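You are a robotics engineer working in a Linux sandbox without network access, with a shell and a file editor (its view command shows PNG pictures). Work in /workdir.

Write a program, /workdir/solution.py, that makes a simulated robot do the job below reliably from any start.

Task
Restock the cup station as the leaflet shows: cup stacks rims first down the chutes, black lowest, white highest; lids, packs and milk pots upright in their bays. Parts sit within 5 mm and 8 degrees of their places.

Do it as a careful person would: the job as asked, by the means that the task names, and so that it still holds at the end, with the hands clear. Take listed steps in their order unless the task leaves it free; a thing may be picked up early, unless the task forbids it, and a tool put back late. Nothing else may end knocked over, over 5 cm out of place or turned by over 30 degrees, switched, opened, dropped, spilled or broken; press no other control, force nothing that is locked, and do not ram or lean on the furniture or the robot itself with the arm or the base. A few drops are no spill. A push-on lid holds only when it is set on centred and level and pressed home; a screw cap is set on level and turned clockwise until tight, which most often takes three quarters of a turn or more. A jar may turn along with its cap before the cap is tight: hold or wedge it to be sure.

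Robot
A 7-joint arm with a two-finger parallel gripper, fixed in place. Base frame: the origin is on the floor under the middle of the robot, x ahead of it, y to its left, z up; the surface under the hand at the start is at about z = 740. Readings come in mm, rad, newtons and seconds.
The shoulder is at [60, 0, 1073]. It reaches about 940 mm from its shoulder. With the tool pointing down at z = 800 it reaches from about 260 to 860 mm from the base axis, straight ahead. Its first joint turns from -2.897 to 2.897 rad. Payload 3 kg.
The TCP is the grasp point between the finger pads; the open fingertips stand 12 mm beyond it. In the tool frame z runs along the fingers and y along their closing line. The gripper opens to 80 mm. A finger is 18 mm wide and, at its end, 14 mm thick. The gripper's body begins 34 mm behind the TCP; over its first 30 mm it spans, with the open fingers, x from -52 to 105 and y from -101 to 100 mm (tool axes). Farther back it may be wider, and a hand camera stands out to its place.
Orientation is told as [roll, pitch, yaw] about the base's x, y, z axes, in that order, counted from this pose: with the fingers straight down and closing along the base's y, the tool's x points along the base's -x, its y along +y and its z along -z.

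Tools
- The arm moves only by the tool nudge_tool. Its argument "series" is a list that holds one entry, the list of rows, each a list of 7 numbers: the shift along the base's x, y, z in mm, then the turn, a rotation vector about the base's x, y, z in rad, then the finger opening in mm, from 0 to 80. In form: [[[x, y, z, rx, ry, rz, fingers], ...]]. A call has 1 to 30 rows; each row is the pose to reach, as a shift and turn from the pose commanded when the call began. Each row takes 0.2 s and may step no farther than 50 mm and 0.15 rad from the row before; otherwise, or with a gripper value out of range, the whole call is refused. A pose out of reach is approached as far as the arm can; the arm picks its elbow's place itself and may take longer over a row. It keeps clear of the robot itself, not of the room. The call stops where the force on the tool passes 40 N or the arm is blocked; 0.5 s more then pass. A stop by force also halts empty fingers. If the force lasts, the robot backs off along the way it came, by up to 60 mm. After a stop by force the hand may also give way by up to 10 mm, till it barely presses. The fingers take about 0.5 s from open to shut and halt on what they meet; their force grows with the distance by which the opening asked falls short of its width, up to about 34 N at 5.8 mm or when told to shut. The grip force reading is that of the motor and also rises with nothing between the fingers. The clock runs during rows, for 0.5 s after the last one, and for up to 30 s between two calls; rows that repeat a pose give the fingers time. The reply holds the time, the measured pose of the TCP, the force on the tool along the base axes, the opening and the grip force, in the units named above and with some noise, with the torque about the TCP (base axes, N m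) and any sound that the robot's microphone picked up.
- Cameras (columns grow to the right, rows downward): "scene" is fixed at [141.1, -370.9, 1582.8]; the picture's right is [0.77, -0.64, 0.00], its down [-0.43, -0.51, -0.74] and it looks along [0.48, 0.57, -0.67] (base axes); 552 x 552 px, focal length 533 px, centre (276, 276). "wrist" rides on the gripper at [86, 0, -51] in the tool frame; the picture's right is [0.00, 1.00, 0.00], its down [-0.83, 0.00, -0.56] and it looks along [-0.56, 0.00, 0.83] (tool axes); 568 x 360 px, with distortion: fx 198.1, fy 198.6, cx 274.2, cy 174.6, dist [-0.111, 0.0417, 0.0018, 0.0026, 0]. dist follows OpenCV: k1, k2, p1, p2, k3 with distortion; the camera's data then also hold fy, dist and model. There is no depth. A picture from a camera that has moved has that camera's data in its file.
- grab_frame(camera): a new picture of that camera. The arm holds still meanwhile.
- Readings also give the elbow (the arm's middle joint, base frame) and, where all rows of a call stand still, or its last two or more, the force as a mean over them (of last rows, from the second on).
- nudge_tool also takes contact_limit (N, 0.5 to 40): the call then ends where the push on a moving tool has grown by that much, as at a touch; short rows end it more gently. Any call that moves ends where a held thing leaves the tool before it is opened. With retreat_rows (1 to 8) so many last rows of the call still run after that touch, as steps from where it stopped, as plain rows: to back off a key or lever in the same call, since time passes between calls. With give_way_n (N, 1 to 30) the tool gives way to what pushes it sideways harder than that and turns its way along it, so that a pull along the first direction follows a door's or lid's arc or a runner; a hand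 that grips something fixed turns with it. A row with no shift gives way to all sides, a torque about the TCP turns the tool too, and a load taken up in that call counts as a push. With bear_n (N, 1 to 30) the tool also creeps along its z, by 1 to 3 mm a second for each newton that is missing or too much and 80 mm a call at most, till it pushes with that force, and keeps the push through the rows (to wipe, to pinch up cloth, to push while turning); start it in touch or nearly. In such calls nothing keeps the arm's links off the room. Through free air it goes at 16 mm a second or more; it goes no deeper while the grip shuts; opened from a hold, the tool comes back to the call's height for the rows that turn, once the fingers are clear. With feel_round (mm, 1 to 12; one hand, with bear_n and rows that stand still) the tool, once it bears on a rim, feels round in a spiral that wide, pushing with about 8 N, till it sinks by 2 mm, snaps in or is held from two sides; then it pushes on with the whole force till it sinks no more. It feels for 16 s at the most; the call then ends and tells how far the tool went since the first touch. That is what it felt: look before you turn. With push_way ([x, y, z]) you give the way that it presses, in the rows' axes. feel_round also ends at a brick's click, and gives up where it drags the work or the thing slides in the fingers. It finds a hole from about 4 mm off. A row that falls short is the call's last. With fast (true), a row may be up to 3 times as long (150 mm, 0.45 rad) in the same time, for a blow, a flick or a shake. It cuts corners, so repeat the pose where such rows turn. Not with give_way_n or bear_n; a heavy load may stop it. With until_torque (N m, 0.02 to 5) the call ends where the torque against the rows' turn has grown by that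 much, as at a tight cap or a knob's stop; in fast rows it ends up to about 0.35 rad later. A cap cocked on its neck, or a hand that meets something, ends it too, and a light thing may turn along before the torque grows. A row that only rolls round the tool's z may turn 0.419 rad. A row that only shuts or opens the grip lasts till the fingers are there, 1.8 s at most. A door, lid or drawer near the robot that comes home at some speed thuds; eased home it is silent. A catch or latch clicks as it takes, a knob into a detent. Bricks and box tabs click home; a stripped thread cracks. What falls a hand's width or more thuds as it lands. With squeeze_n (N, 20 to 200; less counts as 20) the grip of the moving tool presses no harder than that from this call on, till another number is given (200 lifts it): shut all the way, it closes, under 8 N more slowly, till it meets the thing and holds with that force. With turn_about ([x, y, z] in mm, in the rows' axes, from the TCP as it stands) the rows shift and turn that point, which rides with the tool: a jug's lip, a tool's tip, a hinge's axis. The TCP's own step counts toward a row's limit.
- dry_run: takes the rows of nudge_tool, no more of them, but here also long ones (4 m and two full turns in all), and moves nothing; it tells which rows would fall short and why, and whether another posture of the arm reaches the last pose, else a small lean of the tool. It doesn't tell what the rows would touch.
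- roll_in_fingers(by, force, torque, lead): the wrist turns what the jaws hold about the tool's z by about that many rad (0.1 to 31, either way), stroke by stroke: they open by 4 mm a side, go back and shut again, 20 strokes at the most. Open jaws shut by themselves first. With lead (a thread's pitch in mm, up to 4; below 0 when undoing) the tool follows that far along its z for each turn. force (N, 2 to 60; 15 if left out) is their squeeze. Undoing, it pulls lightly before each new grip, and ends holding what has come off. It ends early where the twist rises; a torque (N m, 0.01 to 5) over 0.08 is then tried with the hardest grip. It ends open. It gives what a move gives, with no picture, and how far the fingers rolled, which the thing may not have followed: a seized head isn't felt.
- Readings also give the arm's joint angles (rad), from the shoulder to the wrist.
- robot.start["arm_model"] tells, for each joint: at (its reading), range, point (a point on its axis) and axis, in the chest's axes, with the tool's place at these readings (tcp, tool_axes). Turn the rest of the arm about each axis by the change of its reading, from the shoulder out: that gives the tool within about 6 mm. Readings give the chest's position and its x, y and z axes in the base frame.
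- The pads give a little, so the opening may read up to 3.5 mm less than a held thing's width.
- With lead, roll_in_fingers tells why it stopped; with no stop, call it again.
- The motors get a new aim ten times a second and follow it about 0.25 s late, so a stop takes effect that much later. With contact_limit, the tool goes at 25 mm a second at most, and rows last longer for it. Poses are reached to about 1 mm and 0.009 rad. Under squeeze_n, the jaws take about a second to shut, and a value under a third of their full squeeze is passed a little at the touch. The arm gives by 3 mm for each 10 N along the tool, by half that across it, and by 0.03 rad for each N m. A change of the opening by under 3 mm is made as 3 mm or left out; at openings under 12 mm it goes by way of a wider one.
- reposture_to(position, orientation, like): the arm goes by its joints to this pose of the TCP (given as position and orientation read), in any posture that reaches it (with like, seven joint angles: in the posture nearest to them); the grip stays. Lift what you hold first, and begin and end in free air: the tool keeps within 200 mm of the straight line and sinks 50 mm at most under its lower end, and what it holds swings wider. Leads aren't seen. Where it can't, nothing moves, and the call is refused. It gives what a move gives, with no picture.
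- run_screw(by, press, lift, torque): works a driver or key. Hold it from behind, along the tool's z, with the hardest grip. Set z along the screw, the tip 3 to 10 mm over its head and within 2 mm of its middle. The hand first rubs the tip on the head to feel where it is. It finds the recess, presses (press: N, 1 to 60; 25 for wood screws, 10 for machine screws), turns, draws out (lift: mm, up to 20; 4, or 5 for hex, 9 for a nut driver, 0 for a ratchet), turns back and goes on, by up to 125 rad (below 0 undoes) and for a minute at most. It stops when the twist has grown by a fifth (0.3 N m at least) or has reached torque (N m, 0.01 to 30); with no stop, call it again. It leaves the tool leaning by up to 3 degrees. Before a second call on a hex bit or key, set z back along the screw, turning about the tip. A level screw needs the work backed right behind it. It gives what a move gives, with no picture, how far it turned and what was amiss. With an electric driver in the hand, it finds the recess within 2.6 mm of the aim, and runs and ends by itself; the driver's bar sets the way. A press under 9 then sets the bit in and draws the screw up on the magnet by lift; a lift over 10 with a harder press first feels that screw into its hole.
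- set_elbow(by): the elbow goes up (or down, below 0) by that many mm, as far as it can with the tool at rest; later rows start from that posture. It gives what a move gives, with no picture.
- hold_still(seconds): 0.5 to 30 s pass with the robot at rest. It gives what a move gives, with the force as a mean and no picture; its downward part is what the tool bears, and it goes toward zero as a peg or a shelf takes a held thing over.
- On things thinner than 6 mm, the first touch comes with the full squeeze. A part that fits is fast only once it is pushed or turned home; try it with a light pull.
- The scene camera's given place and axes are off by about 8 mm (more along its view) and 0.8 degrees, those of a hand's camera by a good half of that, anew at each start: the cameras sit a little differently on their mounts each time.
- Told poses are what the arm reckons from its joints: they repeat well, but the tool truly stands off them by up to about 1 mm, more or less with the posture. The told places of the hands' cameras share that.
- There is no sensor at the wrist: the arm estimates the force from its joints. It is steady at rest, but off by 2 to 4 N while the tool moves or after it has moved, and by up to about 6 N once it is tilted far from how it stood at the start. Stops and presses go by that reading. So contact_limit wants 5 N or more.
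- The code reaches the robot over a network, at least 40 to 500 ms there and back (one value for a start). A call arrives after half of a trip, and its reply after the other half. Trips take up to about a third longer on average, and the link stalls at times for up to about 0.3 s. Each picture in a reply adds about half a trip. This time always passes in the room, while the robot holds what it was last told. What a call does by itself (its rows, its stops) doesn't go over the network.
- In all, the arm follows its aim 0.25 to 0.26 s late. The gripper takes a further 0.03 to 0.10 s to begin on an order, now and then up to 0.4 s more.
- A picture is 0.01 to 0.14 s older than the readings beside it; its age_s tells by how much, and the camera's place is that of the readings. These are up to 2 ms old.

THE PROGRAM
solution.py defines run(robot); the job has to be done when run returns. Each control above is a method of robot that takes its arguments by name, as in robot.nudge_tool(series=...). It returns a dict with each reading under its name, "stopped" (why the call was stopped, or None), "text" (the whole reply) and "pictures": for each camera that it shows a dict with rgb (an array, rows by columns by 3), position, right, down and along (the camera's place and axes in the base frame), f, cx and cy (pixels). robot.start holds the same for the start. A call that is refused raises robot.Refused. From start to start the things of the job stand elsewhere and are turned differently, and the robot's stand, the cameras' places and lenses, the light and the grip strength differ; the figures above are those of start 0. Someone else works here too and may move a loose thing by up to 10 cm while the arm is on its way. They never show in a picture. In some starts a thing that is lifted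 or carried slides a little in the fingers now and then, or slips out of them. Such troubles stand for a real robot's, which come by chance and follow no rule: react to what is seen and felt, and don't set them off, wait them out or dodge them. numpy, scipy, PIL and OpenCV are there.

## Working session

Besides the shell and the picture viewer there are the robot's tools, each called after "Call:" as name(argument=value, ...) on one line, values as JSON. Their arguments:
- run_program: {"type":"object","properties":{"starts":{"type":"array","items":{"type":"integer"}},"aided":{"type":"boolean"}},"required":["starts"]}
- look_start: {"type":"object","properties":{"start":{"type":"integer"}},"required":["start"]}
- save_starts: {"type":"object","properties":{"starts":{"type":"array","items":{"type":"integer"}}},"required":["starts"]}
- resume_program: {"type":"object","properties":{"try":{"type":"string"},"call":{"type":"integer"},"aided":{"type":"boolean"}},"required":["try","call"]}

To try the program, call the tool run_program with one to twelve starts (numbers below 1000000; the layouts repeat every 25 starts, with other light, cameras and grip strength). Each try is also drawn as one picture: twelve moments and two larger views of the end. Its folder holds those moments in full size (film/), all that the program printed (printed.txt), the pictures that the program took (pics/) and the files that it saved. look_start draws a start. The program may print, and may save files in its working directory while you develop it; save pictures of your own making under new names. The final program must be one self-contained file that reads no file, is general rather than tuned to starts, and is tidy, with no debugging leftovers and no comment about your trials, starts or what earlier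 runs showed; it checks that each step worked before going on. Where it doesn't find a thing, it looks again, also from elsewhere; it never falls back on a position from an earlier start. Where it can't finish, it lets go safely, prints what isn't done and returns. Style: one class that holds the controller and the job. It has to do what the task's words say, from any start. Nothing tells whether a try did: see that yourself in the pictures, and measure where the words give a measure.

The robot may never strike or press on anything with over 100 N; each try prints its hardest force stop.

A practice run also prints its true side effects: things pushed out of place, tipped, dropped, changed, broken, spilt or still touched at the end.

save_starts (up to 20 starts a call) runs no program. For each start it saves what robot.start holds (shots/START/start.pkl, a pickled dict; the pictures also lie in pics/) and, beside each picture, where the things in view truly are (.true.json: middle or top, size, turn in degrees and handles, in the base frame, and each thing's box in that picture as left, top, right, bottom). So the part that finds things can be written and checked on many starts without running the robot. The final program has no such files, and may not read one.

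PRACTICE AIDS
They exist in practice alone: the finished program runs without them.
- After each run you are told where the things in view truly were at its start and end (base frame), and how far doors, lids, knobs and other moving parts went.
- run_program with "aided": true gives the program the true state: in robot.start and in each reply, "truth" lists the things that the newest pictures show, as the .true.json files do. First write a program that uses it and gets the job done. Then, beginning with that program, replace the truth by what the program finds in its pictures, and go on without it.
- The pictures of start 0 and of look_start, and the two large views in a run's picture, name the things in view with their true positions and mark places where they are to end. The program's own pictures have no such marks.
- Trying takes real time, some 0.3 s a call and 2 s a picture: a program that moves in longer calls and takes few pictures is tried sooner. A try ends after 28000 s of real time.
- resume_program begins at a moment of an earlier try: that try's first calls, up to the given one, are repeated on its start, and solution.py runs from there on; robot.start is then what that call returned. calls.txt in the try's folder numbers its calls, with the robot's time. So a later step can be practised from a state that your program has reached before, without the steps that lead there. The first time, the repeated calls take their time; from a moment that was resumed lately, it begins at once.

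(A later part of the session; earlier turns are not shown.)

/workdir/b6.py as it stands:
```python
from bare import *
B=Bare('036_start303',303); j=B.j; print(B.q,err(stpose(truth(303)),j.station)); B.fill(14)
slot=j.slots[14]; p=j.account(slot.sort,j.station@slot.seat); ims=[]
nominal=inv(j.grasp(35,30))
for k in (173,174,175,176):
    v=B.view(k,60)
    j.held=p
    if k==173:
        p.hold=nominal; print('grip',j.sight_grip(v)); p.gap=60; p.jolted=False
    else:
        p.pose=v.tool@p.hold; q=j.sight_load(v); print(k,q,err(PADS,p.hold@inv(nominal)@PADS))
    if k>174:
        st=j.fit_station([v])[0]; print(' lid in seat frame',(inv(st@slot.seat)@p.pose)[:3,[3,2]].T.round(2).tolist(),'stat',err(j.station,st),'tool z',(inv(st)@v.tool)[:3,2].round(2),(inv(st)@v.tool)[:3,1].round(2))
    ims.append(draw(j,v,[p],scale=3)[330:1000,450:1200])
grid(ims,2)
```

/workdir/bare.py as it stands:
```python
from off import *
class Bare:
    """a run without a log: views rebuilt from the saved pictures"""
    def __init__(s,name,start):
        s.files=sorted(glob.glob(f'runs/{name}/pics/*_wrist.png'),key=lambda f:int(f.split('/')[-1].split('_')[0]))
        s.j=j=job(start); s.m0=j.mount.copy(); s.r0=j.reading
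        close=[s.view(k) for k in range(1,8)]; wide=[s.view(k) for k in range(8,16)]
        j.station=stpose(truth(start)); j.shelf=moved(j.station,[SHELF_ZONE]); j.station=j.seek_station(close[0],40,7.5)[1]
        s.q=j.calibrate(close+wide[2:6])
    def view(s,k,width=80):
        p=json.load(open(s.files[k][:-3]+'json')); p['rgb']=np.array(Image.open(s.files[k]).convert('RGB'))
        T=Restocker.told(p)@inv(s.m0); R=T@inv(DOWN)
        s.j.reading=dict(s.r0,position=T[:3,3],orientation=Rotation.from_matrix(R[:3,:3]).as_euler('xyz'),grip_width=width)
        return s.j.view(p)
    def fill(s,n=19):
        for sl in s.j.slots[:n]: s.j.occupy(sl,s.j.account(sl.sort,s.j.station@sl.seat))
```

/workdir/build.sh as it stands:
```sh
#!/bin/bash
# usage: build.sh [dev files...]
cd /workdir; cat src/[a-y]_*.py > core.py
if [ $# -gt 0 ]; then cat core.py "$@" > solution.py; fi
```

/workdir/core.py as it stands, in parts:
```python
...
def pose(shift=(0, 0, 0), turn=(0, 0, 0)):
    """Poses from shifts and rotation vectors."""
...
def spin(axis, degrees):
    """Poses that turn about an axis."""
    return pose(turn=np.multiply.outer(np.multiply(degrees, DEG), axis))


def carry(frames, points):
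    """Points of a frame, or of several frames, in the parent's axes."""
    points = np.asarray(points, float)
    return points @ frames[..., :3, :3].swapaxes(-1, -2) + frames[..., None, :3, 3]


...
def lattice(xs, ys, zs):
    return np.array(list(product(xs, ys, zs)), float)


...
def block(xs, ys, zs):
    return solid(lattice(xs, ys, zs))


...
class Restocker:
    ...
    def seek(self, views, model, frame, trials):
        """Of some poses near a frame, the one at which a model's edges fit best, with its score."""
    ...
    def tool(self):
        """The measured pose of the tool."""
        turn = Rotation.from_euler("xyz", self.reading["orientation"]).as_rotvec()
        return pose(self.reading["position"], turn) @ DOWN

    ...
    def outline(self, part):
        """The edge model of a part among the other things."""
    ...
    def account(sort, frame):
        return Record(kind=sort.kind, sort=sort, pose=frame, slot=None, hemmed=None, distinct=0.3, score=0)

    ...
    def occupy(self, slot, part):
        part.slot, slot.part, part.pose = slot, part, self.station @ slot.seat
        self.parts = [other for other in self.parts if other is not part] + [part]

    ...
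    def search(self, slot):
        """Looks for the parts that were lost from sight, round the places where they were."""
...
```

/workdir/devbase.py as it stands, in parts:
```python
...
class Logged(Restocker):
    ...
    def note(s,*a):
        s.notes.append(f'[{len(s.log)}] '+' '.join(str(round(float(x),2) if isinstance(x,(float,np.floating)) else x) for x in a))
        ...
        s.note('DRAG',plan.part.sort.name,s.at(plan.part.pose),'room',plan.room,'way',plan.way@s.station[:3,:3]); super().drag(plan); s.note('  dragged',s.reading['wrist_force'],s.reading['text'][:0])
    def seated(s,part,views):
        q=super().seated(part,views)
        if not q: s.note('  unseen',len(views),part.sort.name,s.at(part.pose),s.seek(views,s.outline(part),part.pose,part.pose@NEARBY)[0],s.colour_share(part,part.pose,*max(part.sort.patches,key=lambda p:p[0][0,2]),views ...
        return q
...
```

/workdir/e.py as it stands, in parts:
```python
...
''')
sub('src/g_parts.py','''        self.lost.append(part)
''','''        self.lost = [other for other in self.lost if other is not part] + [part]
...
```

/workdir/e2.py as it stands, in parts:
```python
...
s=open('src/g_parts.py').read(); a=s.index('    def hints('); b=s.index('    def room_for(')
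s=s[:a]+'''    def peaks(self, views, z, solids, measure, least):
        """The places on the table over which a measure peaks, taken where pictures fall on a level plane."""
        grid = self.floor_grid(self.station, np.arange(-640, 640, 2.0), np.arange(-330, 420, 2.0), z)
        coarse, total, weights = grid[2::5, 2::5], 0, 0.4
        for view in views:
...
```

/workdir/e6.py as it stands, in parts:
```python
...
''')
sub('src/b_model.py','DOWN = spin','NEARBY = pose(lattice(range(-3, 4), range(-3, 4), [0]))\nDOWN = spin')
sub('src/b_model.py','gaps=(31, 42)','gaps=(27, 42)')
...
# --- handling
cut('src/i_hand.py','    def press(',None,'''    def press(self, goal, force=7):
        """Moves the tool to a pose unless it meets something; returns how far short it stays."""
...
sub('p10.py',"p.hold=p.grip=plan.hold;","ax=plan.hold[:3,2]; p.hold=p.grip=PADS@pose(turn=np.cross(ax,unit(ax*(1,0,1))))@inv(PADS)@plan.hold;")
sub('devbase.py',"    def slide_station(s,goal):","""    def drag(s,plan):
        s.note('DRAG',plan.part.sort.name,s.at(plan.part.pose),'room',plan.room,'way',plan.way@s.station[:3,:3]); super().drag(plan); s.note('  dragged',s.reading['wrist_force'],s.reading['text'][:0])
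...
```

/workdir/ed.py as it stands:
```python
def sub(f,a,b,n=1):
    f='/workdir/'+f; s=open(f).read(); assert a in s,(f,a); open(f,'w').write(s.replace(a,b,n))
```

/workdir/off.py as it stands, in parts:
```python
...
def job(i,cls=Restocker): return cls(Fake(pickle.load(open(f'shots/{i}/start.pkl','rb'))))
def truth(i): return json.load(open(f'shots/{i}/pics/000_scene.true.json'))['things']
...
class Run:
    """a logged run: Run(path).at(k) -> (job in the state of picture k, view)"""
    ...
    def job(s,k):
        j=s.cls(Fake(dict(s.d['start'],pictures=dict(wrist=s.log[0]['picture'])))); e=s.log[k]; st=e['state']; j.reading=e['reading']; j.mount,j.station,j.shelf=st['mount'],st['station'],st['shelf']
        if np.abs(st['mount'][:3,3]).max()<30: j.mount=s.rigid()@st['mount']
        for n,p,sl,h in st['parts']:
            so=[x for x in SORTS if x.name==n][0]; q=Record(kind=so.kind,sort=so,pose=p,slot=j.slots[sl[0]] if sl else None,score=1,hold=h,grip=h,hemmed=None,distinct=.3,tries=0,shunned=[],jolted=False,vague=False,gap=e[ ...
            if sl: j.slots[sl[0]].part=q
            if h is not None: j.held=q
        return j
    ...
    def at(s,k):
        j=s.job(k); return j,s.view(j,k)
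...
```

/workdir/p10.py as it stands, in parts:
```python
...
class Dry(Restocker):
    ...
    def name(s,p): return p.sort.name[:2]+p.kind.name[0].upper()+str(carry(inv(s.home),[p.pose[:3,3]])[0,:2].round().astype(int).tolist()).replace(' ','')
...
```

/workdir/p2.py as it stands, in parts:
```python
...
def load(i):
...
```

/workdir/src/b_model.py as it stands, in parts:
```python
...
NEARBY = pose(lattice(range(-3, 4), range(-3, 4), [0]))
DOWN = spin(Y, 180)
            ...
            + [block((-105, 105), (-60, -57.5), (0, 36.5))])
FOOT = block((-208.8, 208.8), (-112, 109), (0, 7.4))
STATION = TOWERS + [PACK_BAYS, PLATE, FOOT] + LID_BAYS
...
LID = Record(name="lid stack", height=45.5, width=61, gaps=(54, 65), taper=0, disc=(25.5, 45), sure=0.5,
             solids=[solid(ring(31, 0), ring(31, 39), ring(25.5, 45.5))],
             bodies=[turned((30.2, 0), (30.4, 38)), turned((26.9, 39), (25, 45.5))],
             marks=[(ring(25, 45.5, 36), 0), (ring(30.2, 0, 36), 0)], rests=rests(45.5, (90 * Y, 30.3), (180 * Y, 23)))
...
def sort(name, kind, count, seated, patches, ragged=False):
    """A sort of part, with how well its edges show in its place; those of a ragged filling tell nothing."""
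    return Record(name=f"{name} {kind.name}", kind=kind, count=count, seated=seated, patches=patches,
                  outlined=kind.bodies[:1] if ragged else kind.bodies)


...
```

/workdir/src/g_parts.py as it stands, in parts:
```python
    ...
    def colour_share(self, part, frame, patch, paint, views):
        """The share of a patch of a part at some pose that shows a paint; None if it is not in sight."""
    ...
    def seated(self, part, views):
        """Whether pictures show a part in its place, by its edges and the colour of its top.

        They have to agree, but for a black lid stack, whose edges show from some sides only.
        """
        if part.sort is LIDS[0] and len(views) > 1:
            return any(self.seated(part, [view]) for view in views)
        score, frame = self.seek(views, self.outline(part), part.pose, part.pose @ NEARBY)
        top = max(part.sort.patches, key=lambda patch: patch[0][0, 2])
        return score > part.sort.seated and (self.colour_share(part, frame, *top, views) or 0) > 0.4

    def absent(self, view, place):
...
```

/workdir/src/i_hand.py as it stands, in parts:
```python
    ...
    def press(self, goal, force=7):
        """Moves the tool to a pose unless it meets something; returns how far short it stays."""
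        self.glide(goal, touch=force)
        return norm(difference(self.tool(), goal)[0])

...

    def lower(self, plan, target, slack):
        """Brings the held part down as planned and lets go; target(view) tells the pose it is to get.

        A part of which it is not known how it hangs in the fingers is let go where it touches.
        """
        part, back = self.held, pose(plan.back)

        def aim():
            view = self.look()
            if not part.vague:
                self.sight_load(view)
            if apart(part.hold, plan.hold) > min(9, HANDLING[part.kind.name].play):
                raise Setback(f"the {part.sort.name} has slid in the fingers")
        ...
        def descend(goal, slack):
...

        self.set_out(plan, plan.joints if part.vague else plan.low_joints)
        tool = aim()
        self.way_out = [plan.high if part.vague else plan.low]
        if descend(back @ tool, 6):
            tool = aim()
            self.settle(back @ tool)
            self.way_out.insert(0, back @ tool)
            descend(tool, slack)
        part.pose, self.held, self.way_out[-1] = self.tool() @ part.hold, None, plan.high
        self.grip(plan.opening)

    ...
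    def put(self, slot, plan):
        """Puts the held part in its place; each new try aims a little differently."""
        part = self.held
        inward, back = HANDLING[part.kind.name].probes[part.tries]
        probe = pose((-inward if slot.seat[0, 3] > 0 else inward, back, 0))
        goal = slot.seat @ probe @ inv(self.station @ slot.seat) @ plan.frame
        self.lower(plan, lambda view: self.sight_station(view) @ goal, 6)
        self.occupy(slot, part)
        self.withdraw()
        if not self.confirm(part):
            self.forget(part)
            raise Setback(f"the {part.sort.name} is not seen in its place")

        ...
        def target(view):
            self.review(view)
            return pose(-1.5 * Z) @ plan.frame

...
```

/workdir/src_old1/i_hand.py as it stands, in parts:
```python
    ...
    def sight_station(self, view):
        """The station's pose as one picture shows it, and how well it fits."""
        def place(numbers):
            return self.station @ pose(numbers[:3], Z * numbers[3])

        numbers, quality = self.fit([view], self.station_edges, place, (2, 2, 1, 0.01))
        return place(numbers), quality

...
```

View /workdir/v/a.png

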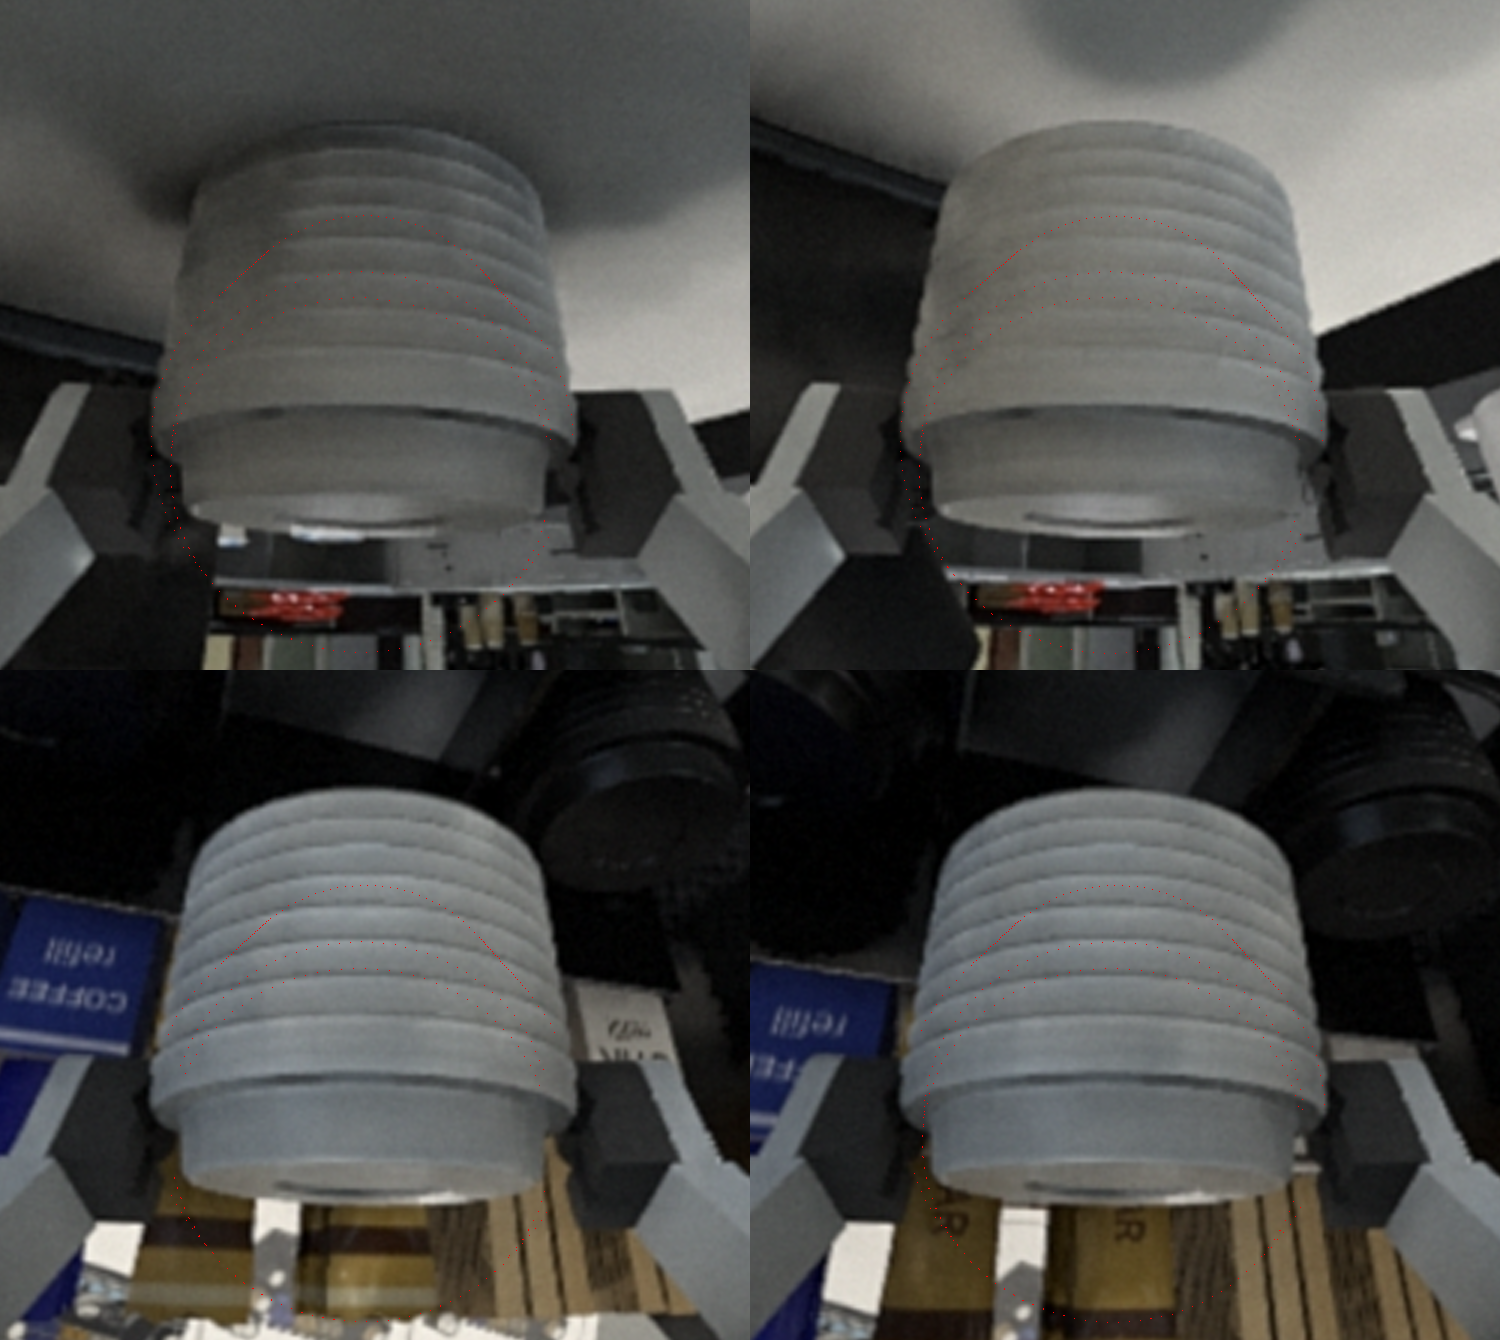

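```bash
cd /workdir && sed -i 's/j.grasp(35,30)/j.grasp(35,-20)/' b6.py && cat >> b6.py <<'E'
j.held=None; j.occupy(slot,p); ims=[]
for k in (177,178,188,196,223,224,225):
    v=B.view(k,68 if k==177 else 80 if k>220 or k==178 else 36)
    lean=p.pose@pose(lattice(range(-3,4),range(-4,5),[0]))@pose((0,27,0))@spin(X,-11)@pose((0,-30.3,0))
    print(k,'level',round(j.seek([v],j.outline(p),p.pose,p.pose@NEARBY)[0],2),'lean',round(j.seek([v],j.outline(p),lean[31],lean)[0],2))
E
python b6.py; sed -n '/    def fit(self/,/^$/p;/    def outline(self/,/^    def /p' src/*.py | head -70
```

```text
0.8552225183892712 [-0.48 -0.42  0.    0.    0.   -0.25]
grip 0.4623484515666516
174 0.5734699279974854 [ 1.41  0.34 -0.35  0.    0.56  0.  ]
175 0.6283218897234515 [ 1.53  0.25 -0.12 -0.    0.81  0.  ]
 lid in seat frame [[0.45, -1.01, 79.85], [-0.01, 0.01, 1.0]] stat [-0.08  0.01 -0.03  0.    0.   -0.06] tool z [-0.11  0.32 -0.94] [-0.95 -0.31 -0.  ]
176 0.6452206035315177 [ 1.51  0.3  -0.17  0.    0.81  0.  ]
 lid in seat frame [[-0.15, -3.34, 65.19], [0.0, 0.01, 1.0]] stat [-0.09 -0.1   0.12  0.    0.   -0.04] tool z [-0.11  0.33 -0.94] [-0.95 -0.31  0.  ]
177 level 0.6 lean 0.72
178 level 0.85 lean 0.85
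188 level 0.49 lean 0.74
196 level 0.58 lean 0.77
223 level 0.8 lean 0.85
224 level 0.82 lean 0.87
225 level 0.84 lean 0.86
    def fit(self, views, model, place, slack, reaches=(4, 2.5, 1.5, 1.5)):
        """The numbers that lay a model's edges on those in the pictures.

    def outline(self, part):
        """The edge model of a part among the other things."""
        others = self.furniture() + self.part_solids(part)

        def model(view, frame):
            eye = carry(inv(frame), [self.eye(view)[:3, 3]])[0]
            step = max(1.5, norm(eye - Z * part.kind.height / 2) / 70)
            lines = [(silhouette(body.corners, eye, 0, step), body) for body in part.sort.outlined]
            lines += [(edge(mark, contrast * (part is self.held), step), None) for mark, contrast in part.kind.marks
                      if (eye[2] > mark[0, 2] + 5 if mark[0, 2] else eye[2] < -5)]
            edges = np.vstack([
                line[~hidden(eye, line[:, :3], [body for body in part.kind.bodies if body is not own])]
                for line, own in lines])
            return edges[self.in_sight(view, carry(frame, edges[:, :3]), others)]

        return model

    def colour_share(self, part, frame, patch, paint, views):
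```

```bash
cd /workdir && cat > b7.py <<'E'
import glob,re,numpy as np,collections
np.set_printoptions(precision=1,suppress=True,linewidth=200)
D=collections.defaultdict(list)
for f in sorted(glob.glob('runs/02[689]_*/notes.txt')+glob.glob('runs/03[015]_*/notes.txt')):
    L=open(f).read().split('\n')
    for i,l in enumerate(L):
        m=re.search(r'TAKE (\w+) lid.*skew/lean/roll \[(.*?)\]',l)
        if not m: continue
        lean=round(float(m.group(2).split()[1])); loads=[]
        for x in L[i+1:]:
            if re.search(r'TAKE|RESCUE|SET DOWN|SETBACK',x): break
            if ' load ' in x:
                g=re.search(r'load (\S+) \[(.*?)\]',x); loads.append(np.r_[float(g.group(1)),np.array(g.group(2).split(),float)])
        if len(loads)>=3: D[m.group(1),lean].append((f.split('/')[1],loads[0],loads[-1]))
for k,v in sorted(D.items()):
    a=np.array([x[1] for x in v]); b=np.array([x[2] for x in v])
    print(k,len(v),'q',np.median(a[:,0]),np.median(b[:,0]),'first x',np.percentile(a[:,1],[0,10,50,90,100]),'last x',np.percentile(b[:,1],[0,10,50,90,100]),'z',np.percentile(b[:,3],[0,10,50,90,100]))
    print('   ',[(x[0][-3:],x[1][[1,3]].tolist(),x[2][[1,3]].tolist()) for x in v if abs(x[2][1])>2])
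E
python b7.py; sed -n '/    def fit(self/,/^    def /p' src/c_cam.py | head -60; sed -n '/    def sight_station(self/,/^    def /p' src/*.py
```

```text
('black', -30) 3 q 0.73 0.43 first x [-0.7 -0.6 -0.4 -0.4 -0.4] last x [-0.6 -0.6 -0.4 -0.4 -0.4] z [0.1 0.3 1.3 2.4 2.7]
    []
('black', -20) 60 q 0.65 0.37 first x [-4.1 -2.4 -0.2  0.6  1. ] last x [-4.7 -2.6 -0.1  0.7  2.3] z [-0.8 -0.1  0.3  1.4  6.4]
    [('212', [-2.7, 0.9], [-2.7, 1.0]), ('219', [-4.1, 0.9], [-4.0, 1.1]), ('224', [-3.0, 1.1], [-3.1, 0.8]), ('230', [-2.9, 1.0], [-2.9, 1.2]), ('233', [-3.0, 1.2], [-2.9, 1.4]), ('241', [-1.3, 0.4], [-4.7, 6.2]), ('243', [-2.4, 0.9], [-2.4, 0.9]), ('244', [-0.6, 1.3], [2.3, 3.1]), ('249', [-2.7, 1.2], [-2.6, 1.3])]
('black', 30) 25 q 0.5 0.51 first x [-3.4 -2.8 -0.5  1.8  2.1] last x [-4.2 -3.5 -1.9  0.9  1.8] z [-0.1  1.1  1.8  3.3  6.5]
    [('128', [2.1, 1.4], [-3.7, 4.4]), ('215', [-1.1, 2.2], [-4.2, 6.5]), ('218', [-2.8, 1.6], [-2.7, 1.5]), ('220', [1.7, 1.2], [-3.6, 3.4]), ('227', [-2.7, 2.4], [-2.7, 2.4]), ('229', [-3.4, 2.6], [-3.4, 2.7]), ('234', [-0.1, 0.2], [-2.2, 1.5]), ('235', [-2.9, 2.7], [-3.0, 3.0]), ('240', [2.1, 1.0], [-2.6, 2.3]), ('246', [-2.8, 1.8], [-2.7, 1.8]), ('248', [-2.5, 1.9], [-2.5, 1.9])]
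('white', -20) 44 q 0.625 0.635 first x [-2.8 -1.6 -0.1  1.4  2.3] last x [-2.8 -1.6  0.1  1.6  2.3] z [-0.8 -0.5  0.2  0.9  5.2]
    [('219', [2.0, -0.7], [2.2, -0.2]), ('237', [2.3, -0.8], [2.3, -0.8]), ('241', [2.0, -0.6], [2.1, -0.6]), ('247', [-2.8, 1.5], [-2.8, 1.4]), ('t54', [-2.4, 0.3], [-2.4, 0.4])]
    def fit(self, views, model, place, slack, reaches=(4, 2.5, 1.5, 1.5)):
        """The numbers that lay a model's edges on those in the pictures.

        place(numbers) gives the model's pose, model(view, pose) its edges in sight, and
        slack how far each number may be expected to lie from zero.
        """
        slack = np.asarray(slack, float)
        numbers = np.zeros(len(slack))
        for reach in reaches:
            frame = place(numbers)
            matches = []
            for view in views:
                edges = model(view, frame)
                if len(edges):
                    matches.append((view, edges[:, :3], *self.trace(view, frame, edges, reach)))

            def misses(values):
                trial = place(values)
                gaps = [((self.project(view, carry(trial, points)) - pixels) * normals).sum(1)
                        for view, points, pixels, normals, _ in matches]
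                return np.concatenate([*gaps, values / slack])

            trust = np.concatenate([*(match[4] for match in matches), np.ones(len(slack))])
            for _ in range(5):
                miss = misses(numbers)
                rates = np.transpose([misses(numbers + step) - miss for step in np.diag(slack * 0.01)])
                weights = trust / (1 + (miss / (0.25 * reach)) ** 2)
                weights[-len(slack):] = 1
                normal = rates.T * weights
                numbers = numbers - np.linalg.solve(normal @ rates, normal @ miss) * slack * 0.01
        miss = misses(numbers)[:-len(slack)]
        return numbers, float((trust[:-len(slack)] * (np.abs(miss) < 0.8)).sum() / max(len(miss), 1))

    def sight_station(self, view):
        """The station's pose by one picture, which has to bear out the one believed unless that was just checked."""
        frame, quality = self.fit_station([view])
        if quality > 0.25 and apart(frame, self.station) < 8:
            return frame
        if self.checks > 1:
            return self.station
        self.unsure = True
        raise Setback("the station is not quite where it was")

    def front_views(self):
```

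```bash
cd /workdir && python - <<'E'
import json
t=json.load(open('shots/303/pics/000_scene.true.json'))['things']; u=json.load(open('shots/3/pics/000_scene.true.json'))['things']
print([x['centre'] for x in t if 'lid' in x['name']],[x['centre'] for x in u if 'lid' in x['name']])
E
nproc; cat > b8.py <<'E'
from off import *
import re,multiprocessing as mp
def work(n):
    R=Run(n); st=int(n.split('start')[1]); T=[np.array(x['centre']) for x in truth(st%25) if 'lid' in x['name']]; out=[]
    for k,e in enumerate(R.log):
        if not e['tag'].startswith('take'): continue
        held=[p for p in e['state']['parts'] if p[3] is not None]
        if not held or 'lid' not in held[0][0] or R.log[k-1]['tag'].startswith('take'): continue
        j,v=R.at(k); p=j.held; prior=v.tool@p.hold
        if prior[2,2]<0.98: continue
        c=min(T,key=lambda c:norm(c[:2]-prior[:2,3])); d=c[:2]-carry(prior,[23*Z])[0,:2]
        if norm(d)>6: continue
        ax=np.cross(v.tool[:3,1],prior[:3,2]); true=d@ax[:2]
        nxt=[q for q in R.log[k+1]['state']['parts'] if q[3] is not None]
        if not nxt: continue
        est=(carry(v.tool@nxt[0][3],[23*Z])[0]-carry(prior,[23*Z])[0])@ax
        lean=round(np.degrees(np.arcsin(np.clip(p.hold[0,2],-1,1))))
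        out.append((n,k,p.sort.name[:5],lean,true,est))
    return out
if __name__=='__main__':
    names=[n.split('/')[1] for n in sorted(glob.glob('runs/029_*')+glob.glob('runs/03[015]_*'))]
    rows=sum(mp.Pool(4).map(work,names),[]); pickle.dump(rows,open('b8.pkl','wb'))
    for key in sorted({r[2:4] for r in rows}):
        a=np.array([r[4:] for r in rows if r[2:4]==key]); print(key,len(a),'true',np.percentile(a[:,0],[0,10,50,90,100]),'est-true',np.percentile(a[:,1]-a[:,0],[0,10,50,90,100]),'corr',np.corrcoef(a.T)[0,1].round(2))
E
python b8.py
```

```text
[[364.0, -163.0, 763.0], [454.0, -43.0, 763.0], [359.0, 52.0, 763.0]] [[364.0, -163.0, 763.0], [454.0, -43.0, 763.0], [359.0, 52.0, 763.0]]
2
('black', -30) 2 true [-0.71 -0.39  0.9   2.2   2.52] est-true [-4.23 -3.7  -1.58  0.53  1.06] corr -1.0
('black', -20) 53 true [-1.98 -0.97  0.2   2.47  3.61] est-true [-3.08 -1.1   0.09  1.33  2.37] corr 0.7
('black', 30) 22 true [-1.45 -0.97 -0.27  0.43  1.52] est-true [-2.77 -2.63 -1.48 -0.23  0.65] corr 0.56
('white', -20) 40 true [-1.77 -1.05  0.39  1.75  4.19] est-true [-3.81 -1.17 -0.27  0.73  2.19] corr 0.69
```

```bash
cd /workdir && cat > b9.py <<'E'
from bare import *
import multiprocessing as mp
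LEAN=pose((0,27,0))@spin(X,-11)@pose((0,-30.3,0))
def both(j,p,vs):
    m=j.outline(p); near=pose(lattice(range(-3,4),range(-2,3),[0]))
    return j.seek(vs,m,p.pose,p.pose@NEARBY)[0], j.seek(vs,m,p.pose@LEAN,p.pose@near@LEAN)[0]
def work(n):
    R=Run(n); N=len(R.log); j=R.job(N-1); vs=[R.view(j,k) for k in range(N-3,N)]; out=[]
    for i in (12,13,14):
        sl=j.slots[i]; p=sl.part or j.account(sl.sort,j.station@sl.seat)
        out.append((n,i,'end',*both(j,p,vs),[both(j,p,[v]) for v in vs]))
    for k,e in enumerate(R.log):
        if 'confirm' in e['tag']:
            j,v=R.at(k); p=j.parts[-1]
            if p.kind is LID and p.slot: out.append((n,[i for i,q in enumerate(j.slots) if q is p.slot][0],'hand' if e['tag'].startswith('confirm') else 'front',*both(j,p,[v]),None))
    return out
if __name__=='__main__':
    names=[n.split('/')[1] for n in sorted(glob.glob('runs/029_*')+glob.glob('runs/03[015]_*'))]
    rows=sum(mp.Pool(2).map(work,names),[]); pickle.dump(rows,open('b9.pkl','wb'))
    bad=lambda r:r[0]=='031_start241' and r[1]==13
    for w in (0,1):
        for tag in ('end','hand','front'):
            a=np.array([r[3:5] for r in rows if (r[1]==14)==w and r[2]==tag and not bad(r)]).reshape(-1,2)
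            if len(a): print('white' if w else 'black',tag,len(a),'level',np.percentile(a[:,0],[0,10,50,100]),'level-lean',np.percentile(a[:,0]-a[:,1],[0,5,10,50,100]))
        a=np.array([r[5] for r in rows if (r[1]==14)==w and r[2]=='end' and not bad(r)]); print('  per view min diff',(a[...,0]-a[...,1]).min(0),'median',np.median(a[...,0]-a[...,1],0))
    print('bad black',[(r[2],round(r[3],2),round(r[4],2)) for r in rows if bad(r)],np.array([r[5] for r in rows if bad(r) and r[5]]).tolist().__repr__()[:0])
    B=Bare('036_start303',303); j=B.j; B.fill(15); p=j.slots[14].part
    print('bad white',[np.round(both(j,p,[B.view(k,68 if k==177 else 80) for k in ks]),2).tolist() for ks in ([177],[178],[223],[224],[225],[223,224,225])])
E
python b9.py
```

```text
black end 79 level [0.34 0.41 0.5  0.61] level-lean [0.1  0.12 0.13 0.16 0.22]
black hand 79 level [0.14 0.2  0.31 0.66] level-lean [0.   0.03 0.03 0.12 0.25]
black front 127 level [0.31 0.35 0.49 0.64] level-lean [0.03 0.07 0.08 0.14 0.26]
  per view min diff [0.1  0.04 0.03] median [0.18 0.17 0.16]
white end 40 level [0.82 0.84 0.86 0.87] level-lean [0.04 0.05 0.06 0.09 0.21]
white hand 40 level [0.64 0.66 0.71 0.79] level-lean [0.29 0.32 0.37 0.43 0.54]
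white front 40 level [0.84 0.86 0.88 0.92] level-lean [0.03 0.04 0.04 0.1  0.22]
  per view min diff [0.05 0.04 0.02] median [0.1  0.09 0.09]
bad black [('end', np.float64(0.31), np.float64(0.31)), ('hand', np.float64(0.23), np.float64(0.23)), ('front', np.float64(0.37), np.float64(0.32)), ('front', np.float64(0.26), np.float64(0.24)), ('front', np.float64(0.38), np.float64(0.38)), ('front', np.float64(0.43), np.float64(0.54)), ('front', np.float64(0.3), np.float64(0.27))] 
bad white [[0.6, 0.72], [0.85, 0.85], [0.8, 0.85], [0.82, 0.84], [0.84, 0.85], [0.81, 0.84]]
```

```bash
cd /workdir && rm -rf src_old7 && cp -r src src_old7 && python - <<'E'
from ed import sub
sub('src/g_parts.py','''        They have to agree, but for a black lid stack, whose edges show from some sides only.
        """
''','''        They have to agree, but for a black lid stack, whose edges show from some sides only.
        A lid stack has to look more like one that stands than one that leans on the sill of its bay.
        """
''')
sub('src/g_parts.py','''        score, frame = self.seek(views, self.outline(part), part.pose, part.pose @ NEARBY)
        top = max(part.sort.patches, key=lambda patch: patch[0][0, 2])
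        return score > part.sort.seated and (self.colour_share(part, frame, *top, views) or 0) > 0.4
''','''        model, near, least = self.outline(part), part.pose @ NEARBY, part.sort.seated
        if part.kind is LID:
            least = max(least, self.seek(views, model, part.pose @ ON_SILL, near @ ON_SILL)[0] + 0.015)
        score, frame = self.seek(views, model, part.pose, near)
        top = max(part.sort.patches, key=lambda patch: patch[0][0, 2])
        return score > least and (self.colour_share(part, frame, *top, views) or 0) > 0.4
''')
sub('src/b_model.py','''FOOT = block(''','''ON_SILL = pose(27 * Y) @ spin(X, -11) @ pose(-30.3 * Y)
FOOT = block(''')
sub('src/i_hand.py','''    def lower(self, plan, target, slack):
        """Brings the held part down as planned and lets go; target(view) tells the pose it is to get.

        A part of which it is not known how it hangs in the fingers is let go where it touches.
''','''    def lower(self, plan, target, slack, tuck=0 * Z):
        """Brings the held part down as planned and lets go; target(view) tells the pose it is to get.

        Once down, the part is moved by tuck, or as far as it goes. A part of which
        it is not known how it hangs in the fingers is let go where it touches.
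''')
sub('src/i_hand.py','''            descend(tool, slack)
''','''            if descend(tool, slack) and tuck.any():
                self.press(pose(tuck) @ self.tool())
''')
sub('src/i_hand.py','''        """Puts the held part in its place; each new try aims a little differently."""
''','''        """Puts the held part in its place; each new try aims a little differently.

        A lid stack is let go by the back wall of its bay, so that it cannot land on the sill in front.
        """
''')
sub('src/i_hand.py','''        self.lower(plan, lambda view: self.sight_station(view) @ goal, 6)
''','''        tuck = self.station[:3, 1] * (2.5 if part.kind is LID else 0)
        self.lower(plan, lambda view: self.sight_station(view) @ goal, 6, tuck)
''')
sub('devbase.py','''    def seated(s,part,views):''','''    def press(s,goal,force=7):
        a=s.tool(); r=super().press(goal,force)
        if s.held and 2.4<norm((goal-a)[:3,3])<2.6: s.note('  tuck',(s.tool()-a)[:3,3]@s.station[:3,:3],np.array(s.reading['wrist_force'])@s.station[:3,:3],bool(s.reading['stopped']))
        return r
    def seated(s,part,views):''')
E
./build.sh devbase.py; awk 'length>120' src/*.py; cat > b10.py <<'E'
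from bare import *
import multiprocessing as mp
def work(n):
    R=Run(n); N=len(R.log); j=R.job(N-1); vs=[R.view(j,k) for k in range(N-3,N)]; out=[]
    for i in (12,13,14):
        sl=j.slots[i]; p=sl.part or j.account(sl.sort,j.station@sl.seat); m=j.outline(p)
        d=j.seek(vs,m,p.pose,p.pose@NEARBY)[0]-j.seek(vs,m,p.pose@ON_SILL,p.pose@NEARBY@ON_SILL)[0]
        out.append((n,i,j.seated(p,vs),round(float(d),3)))
    return out
if __name__=='__main__':
    names=[n.split('/')[1] for n in sorted(glob.glob('runs/029_*')+glob.glob('runs/03[015]_*'))]
    rows=sum(mp.Pool(2).map(work,names),[]); print(len(rows),[r for r in rows if not r[2]],sorted(r[3] for r in rows if r[1]==14)[:8])
    B=Bare('036_start303',303); j=B.j; B.fill(15); p=j.slots[14].part
    print('bad white',[j.seated(p,[B.view(k,68 if k==177 else 80) for k in ks]) for ks in ([177],[178],[223],[224],[225],[223,224,225])])
E
python b10.py
```

```text
120 [('031_start241', 13, False, -0.017)] [0.028, 0.041, 0.044, 0.051, 0.051, 0.052, 0.052, 0.052]
bad white [np.False_, np.False_, np.False_, np.False_, np.False_, np.False_]
```

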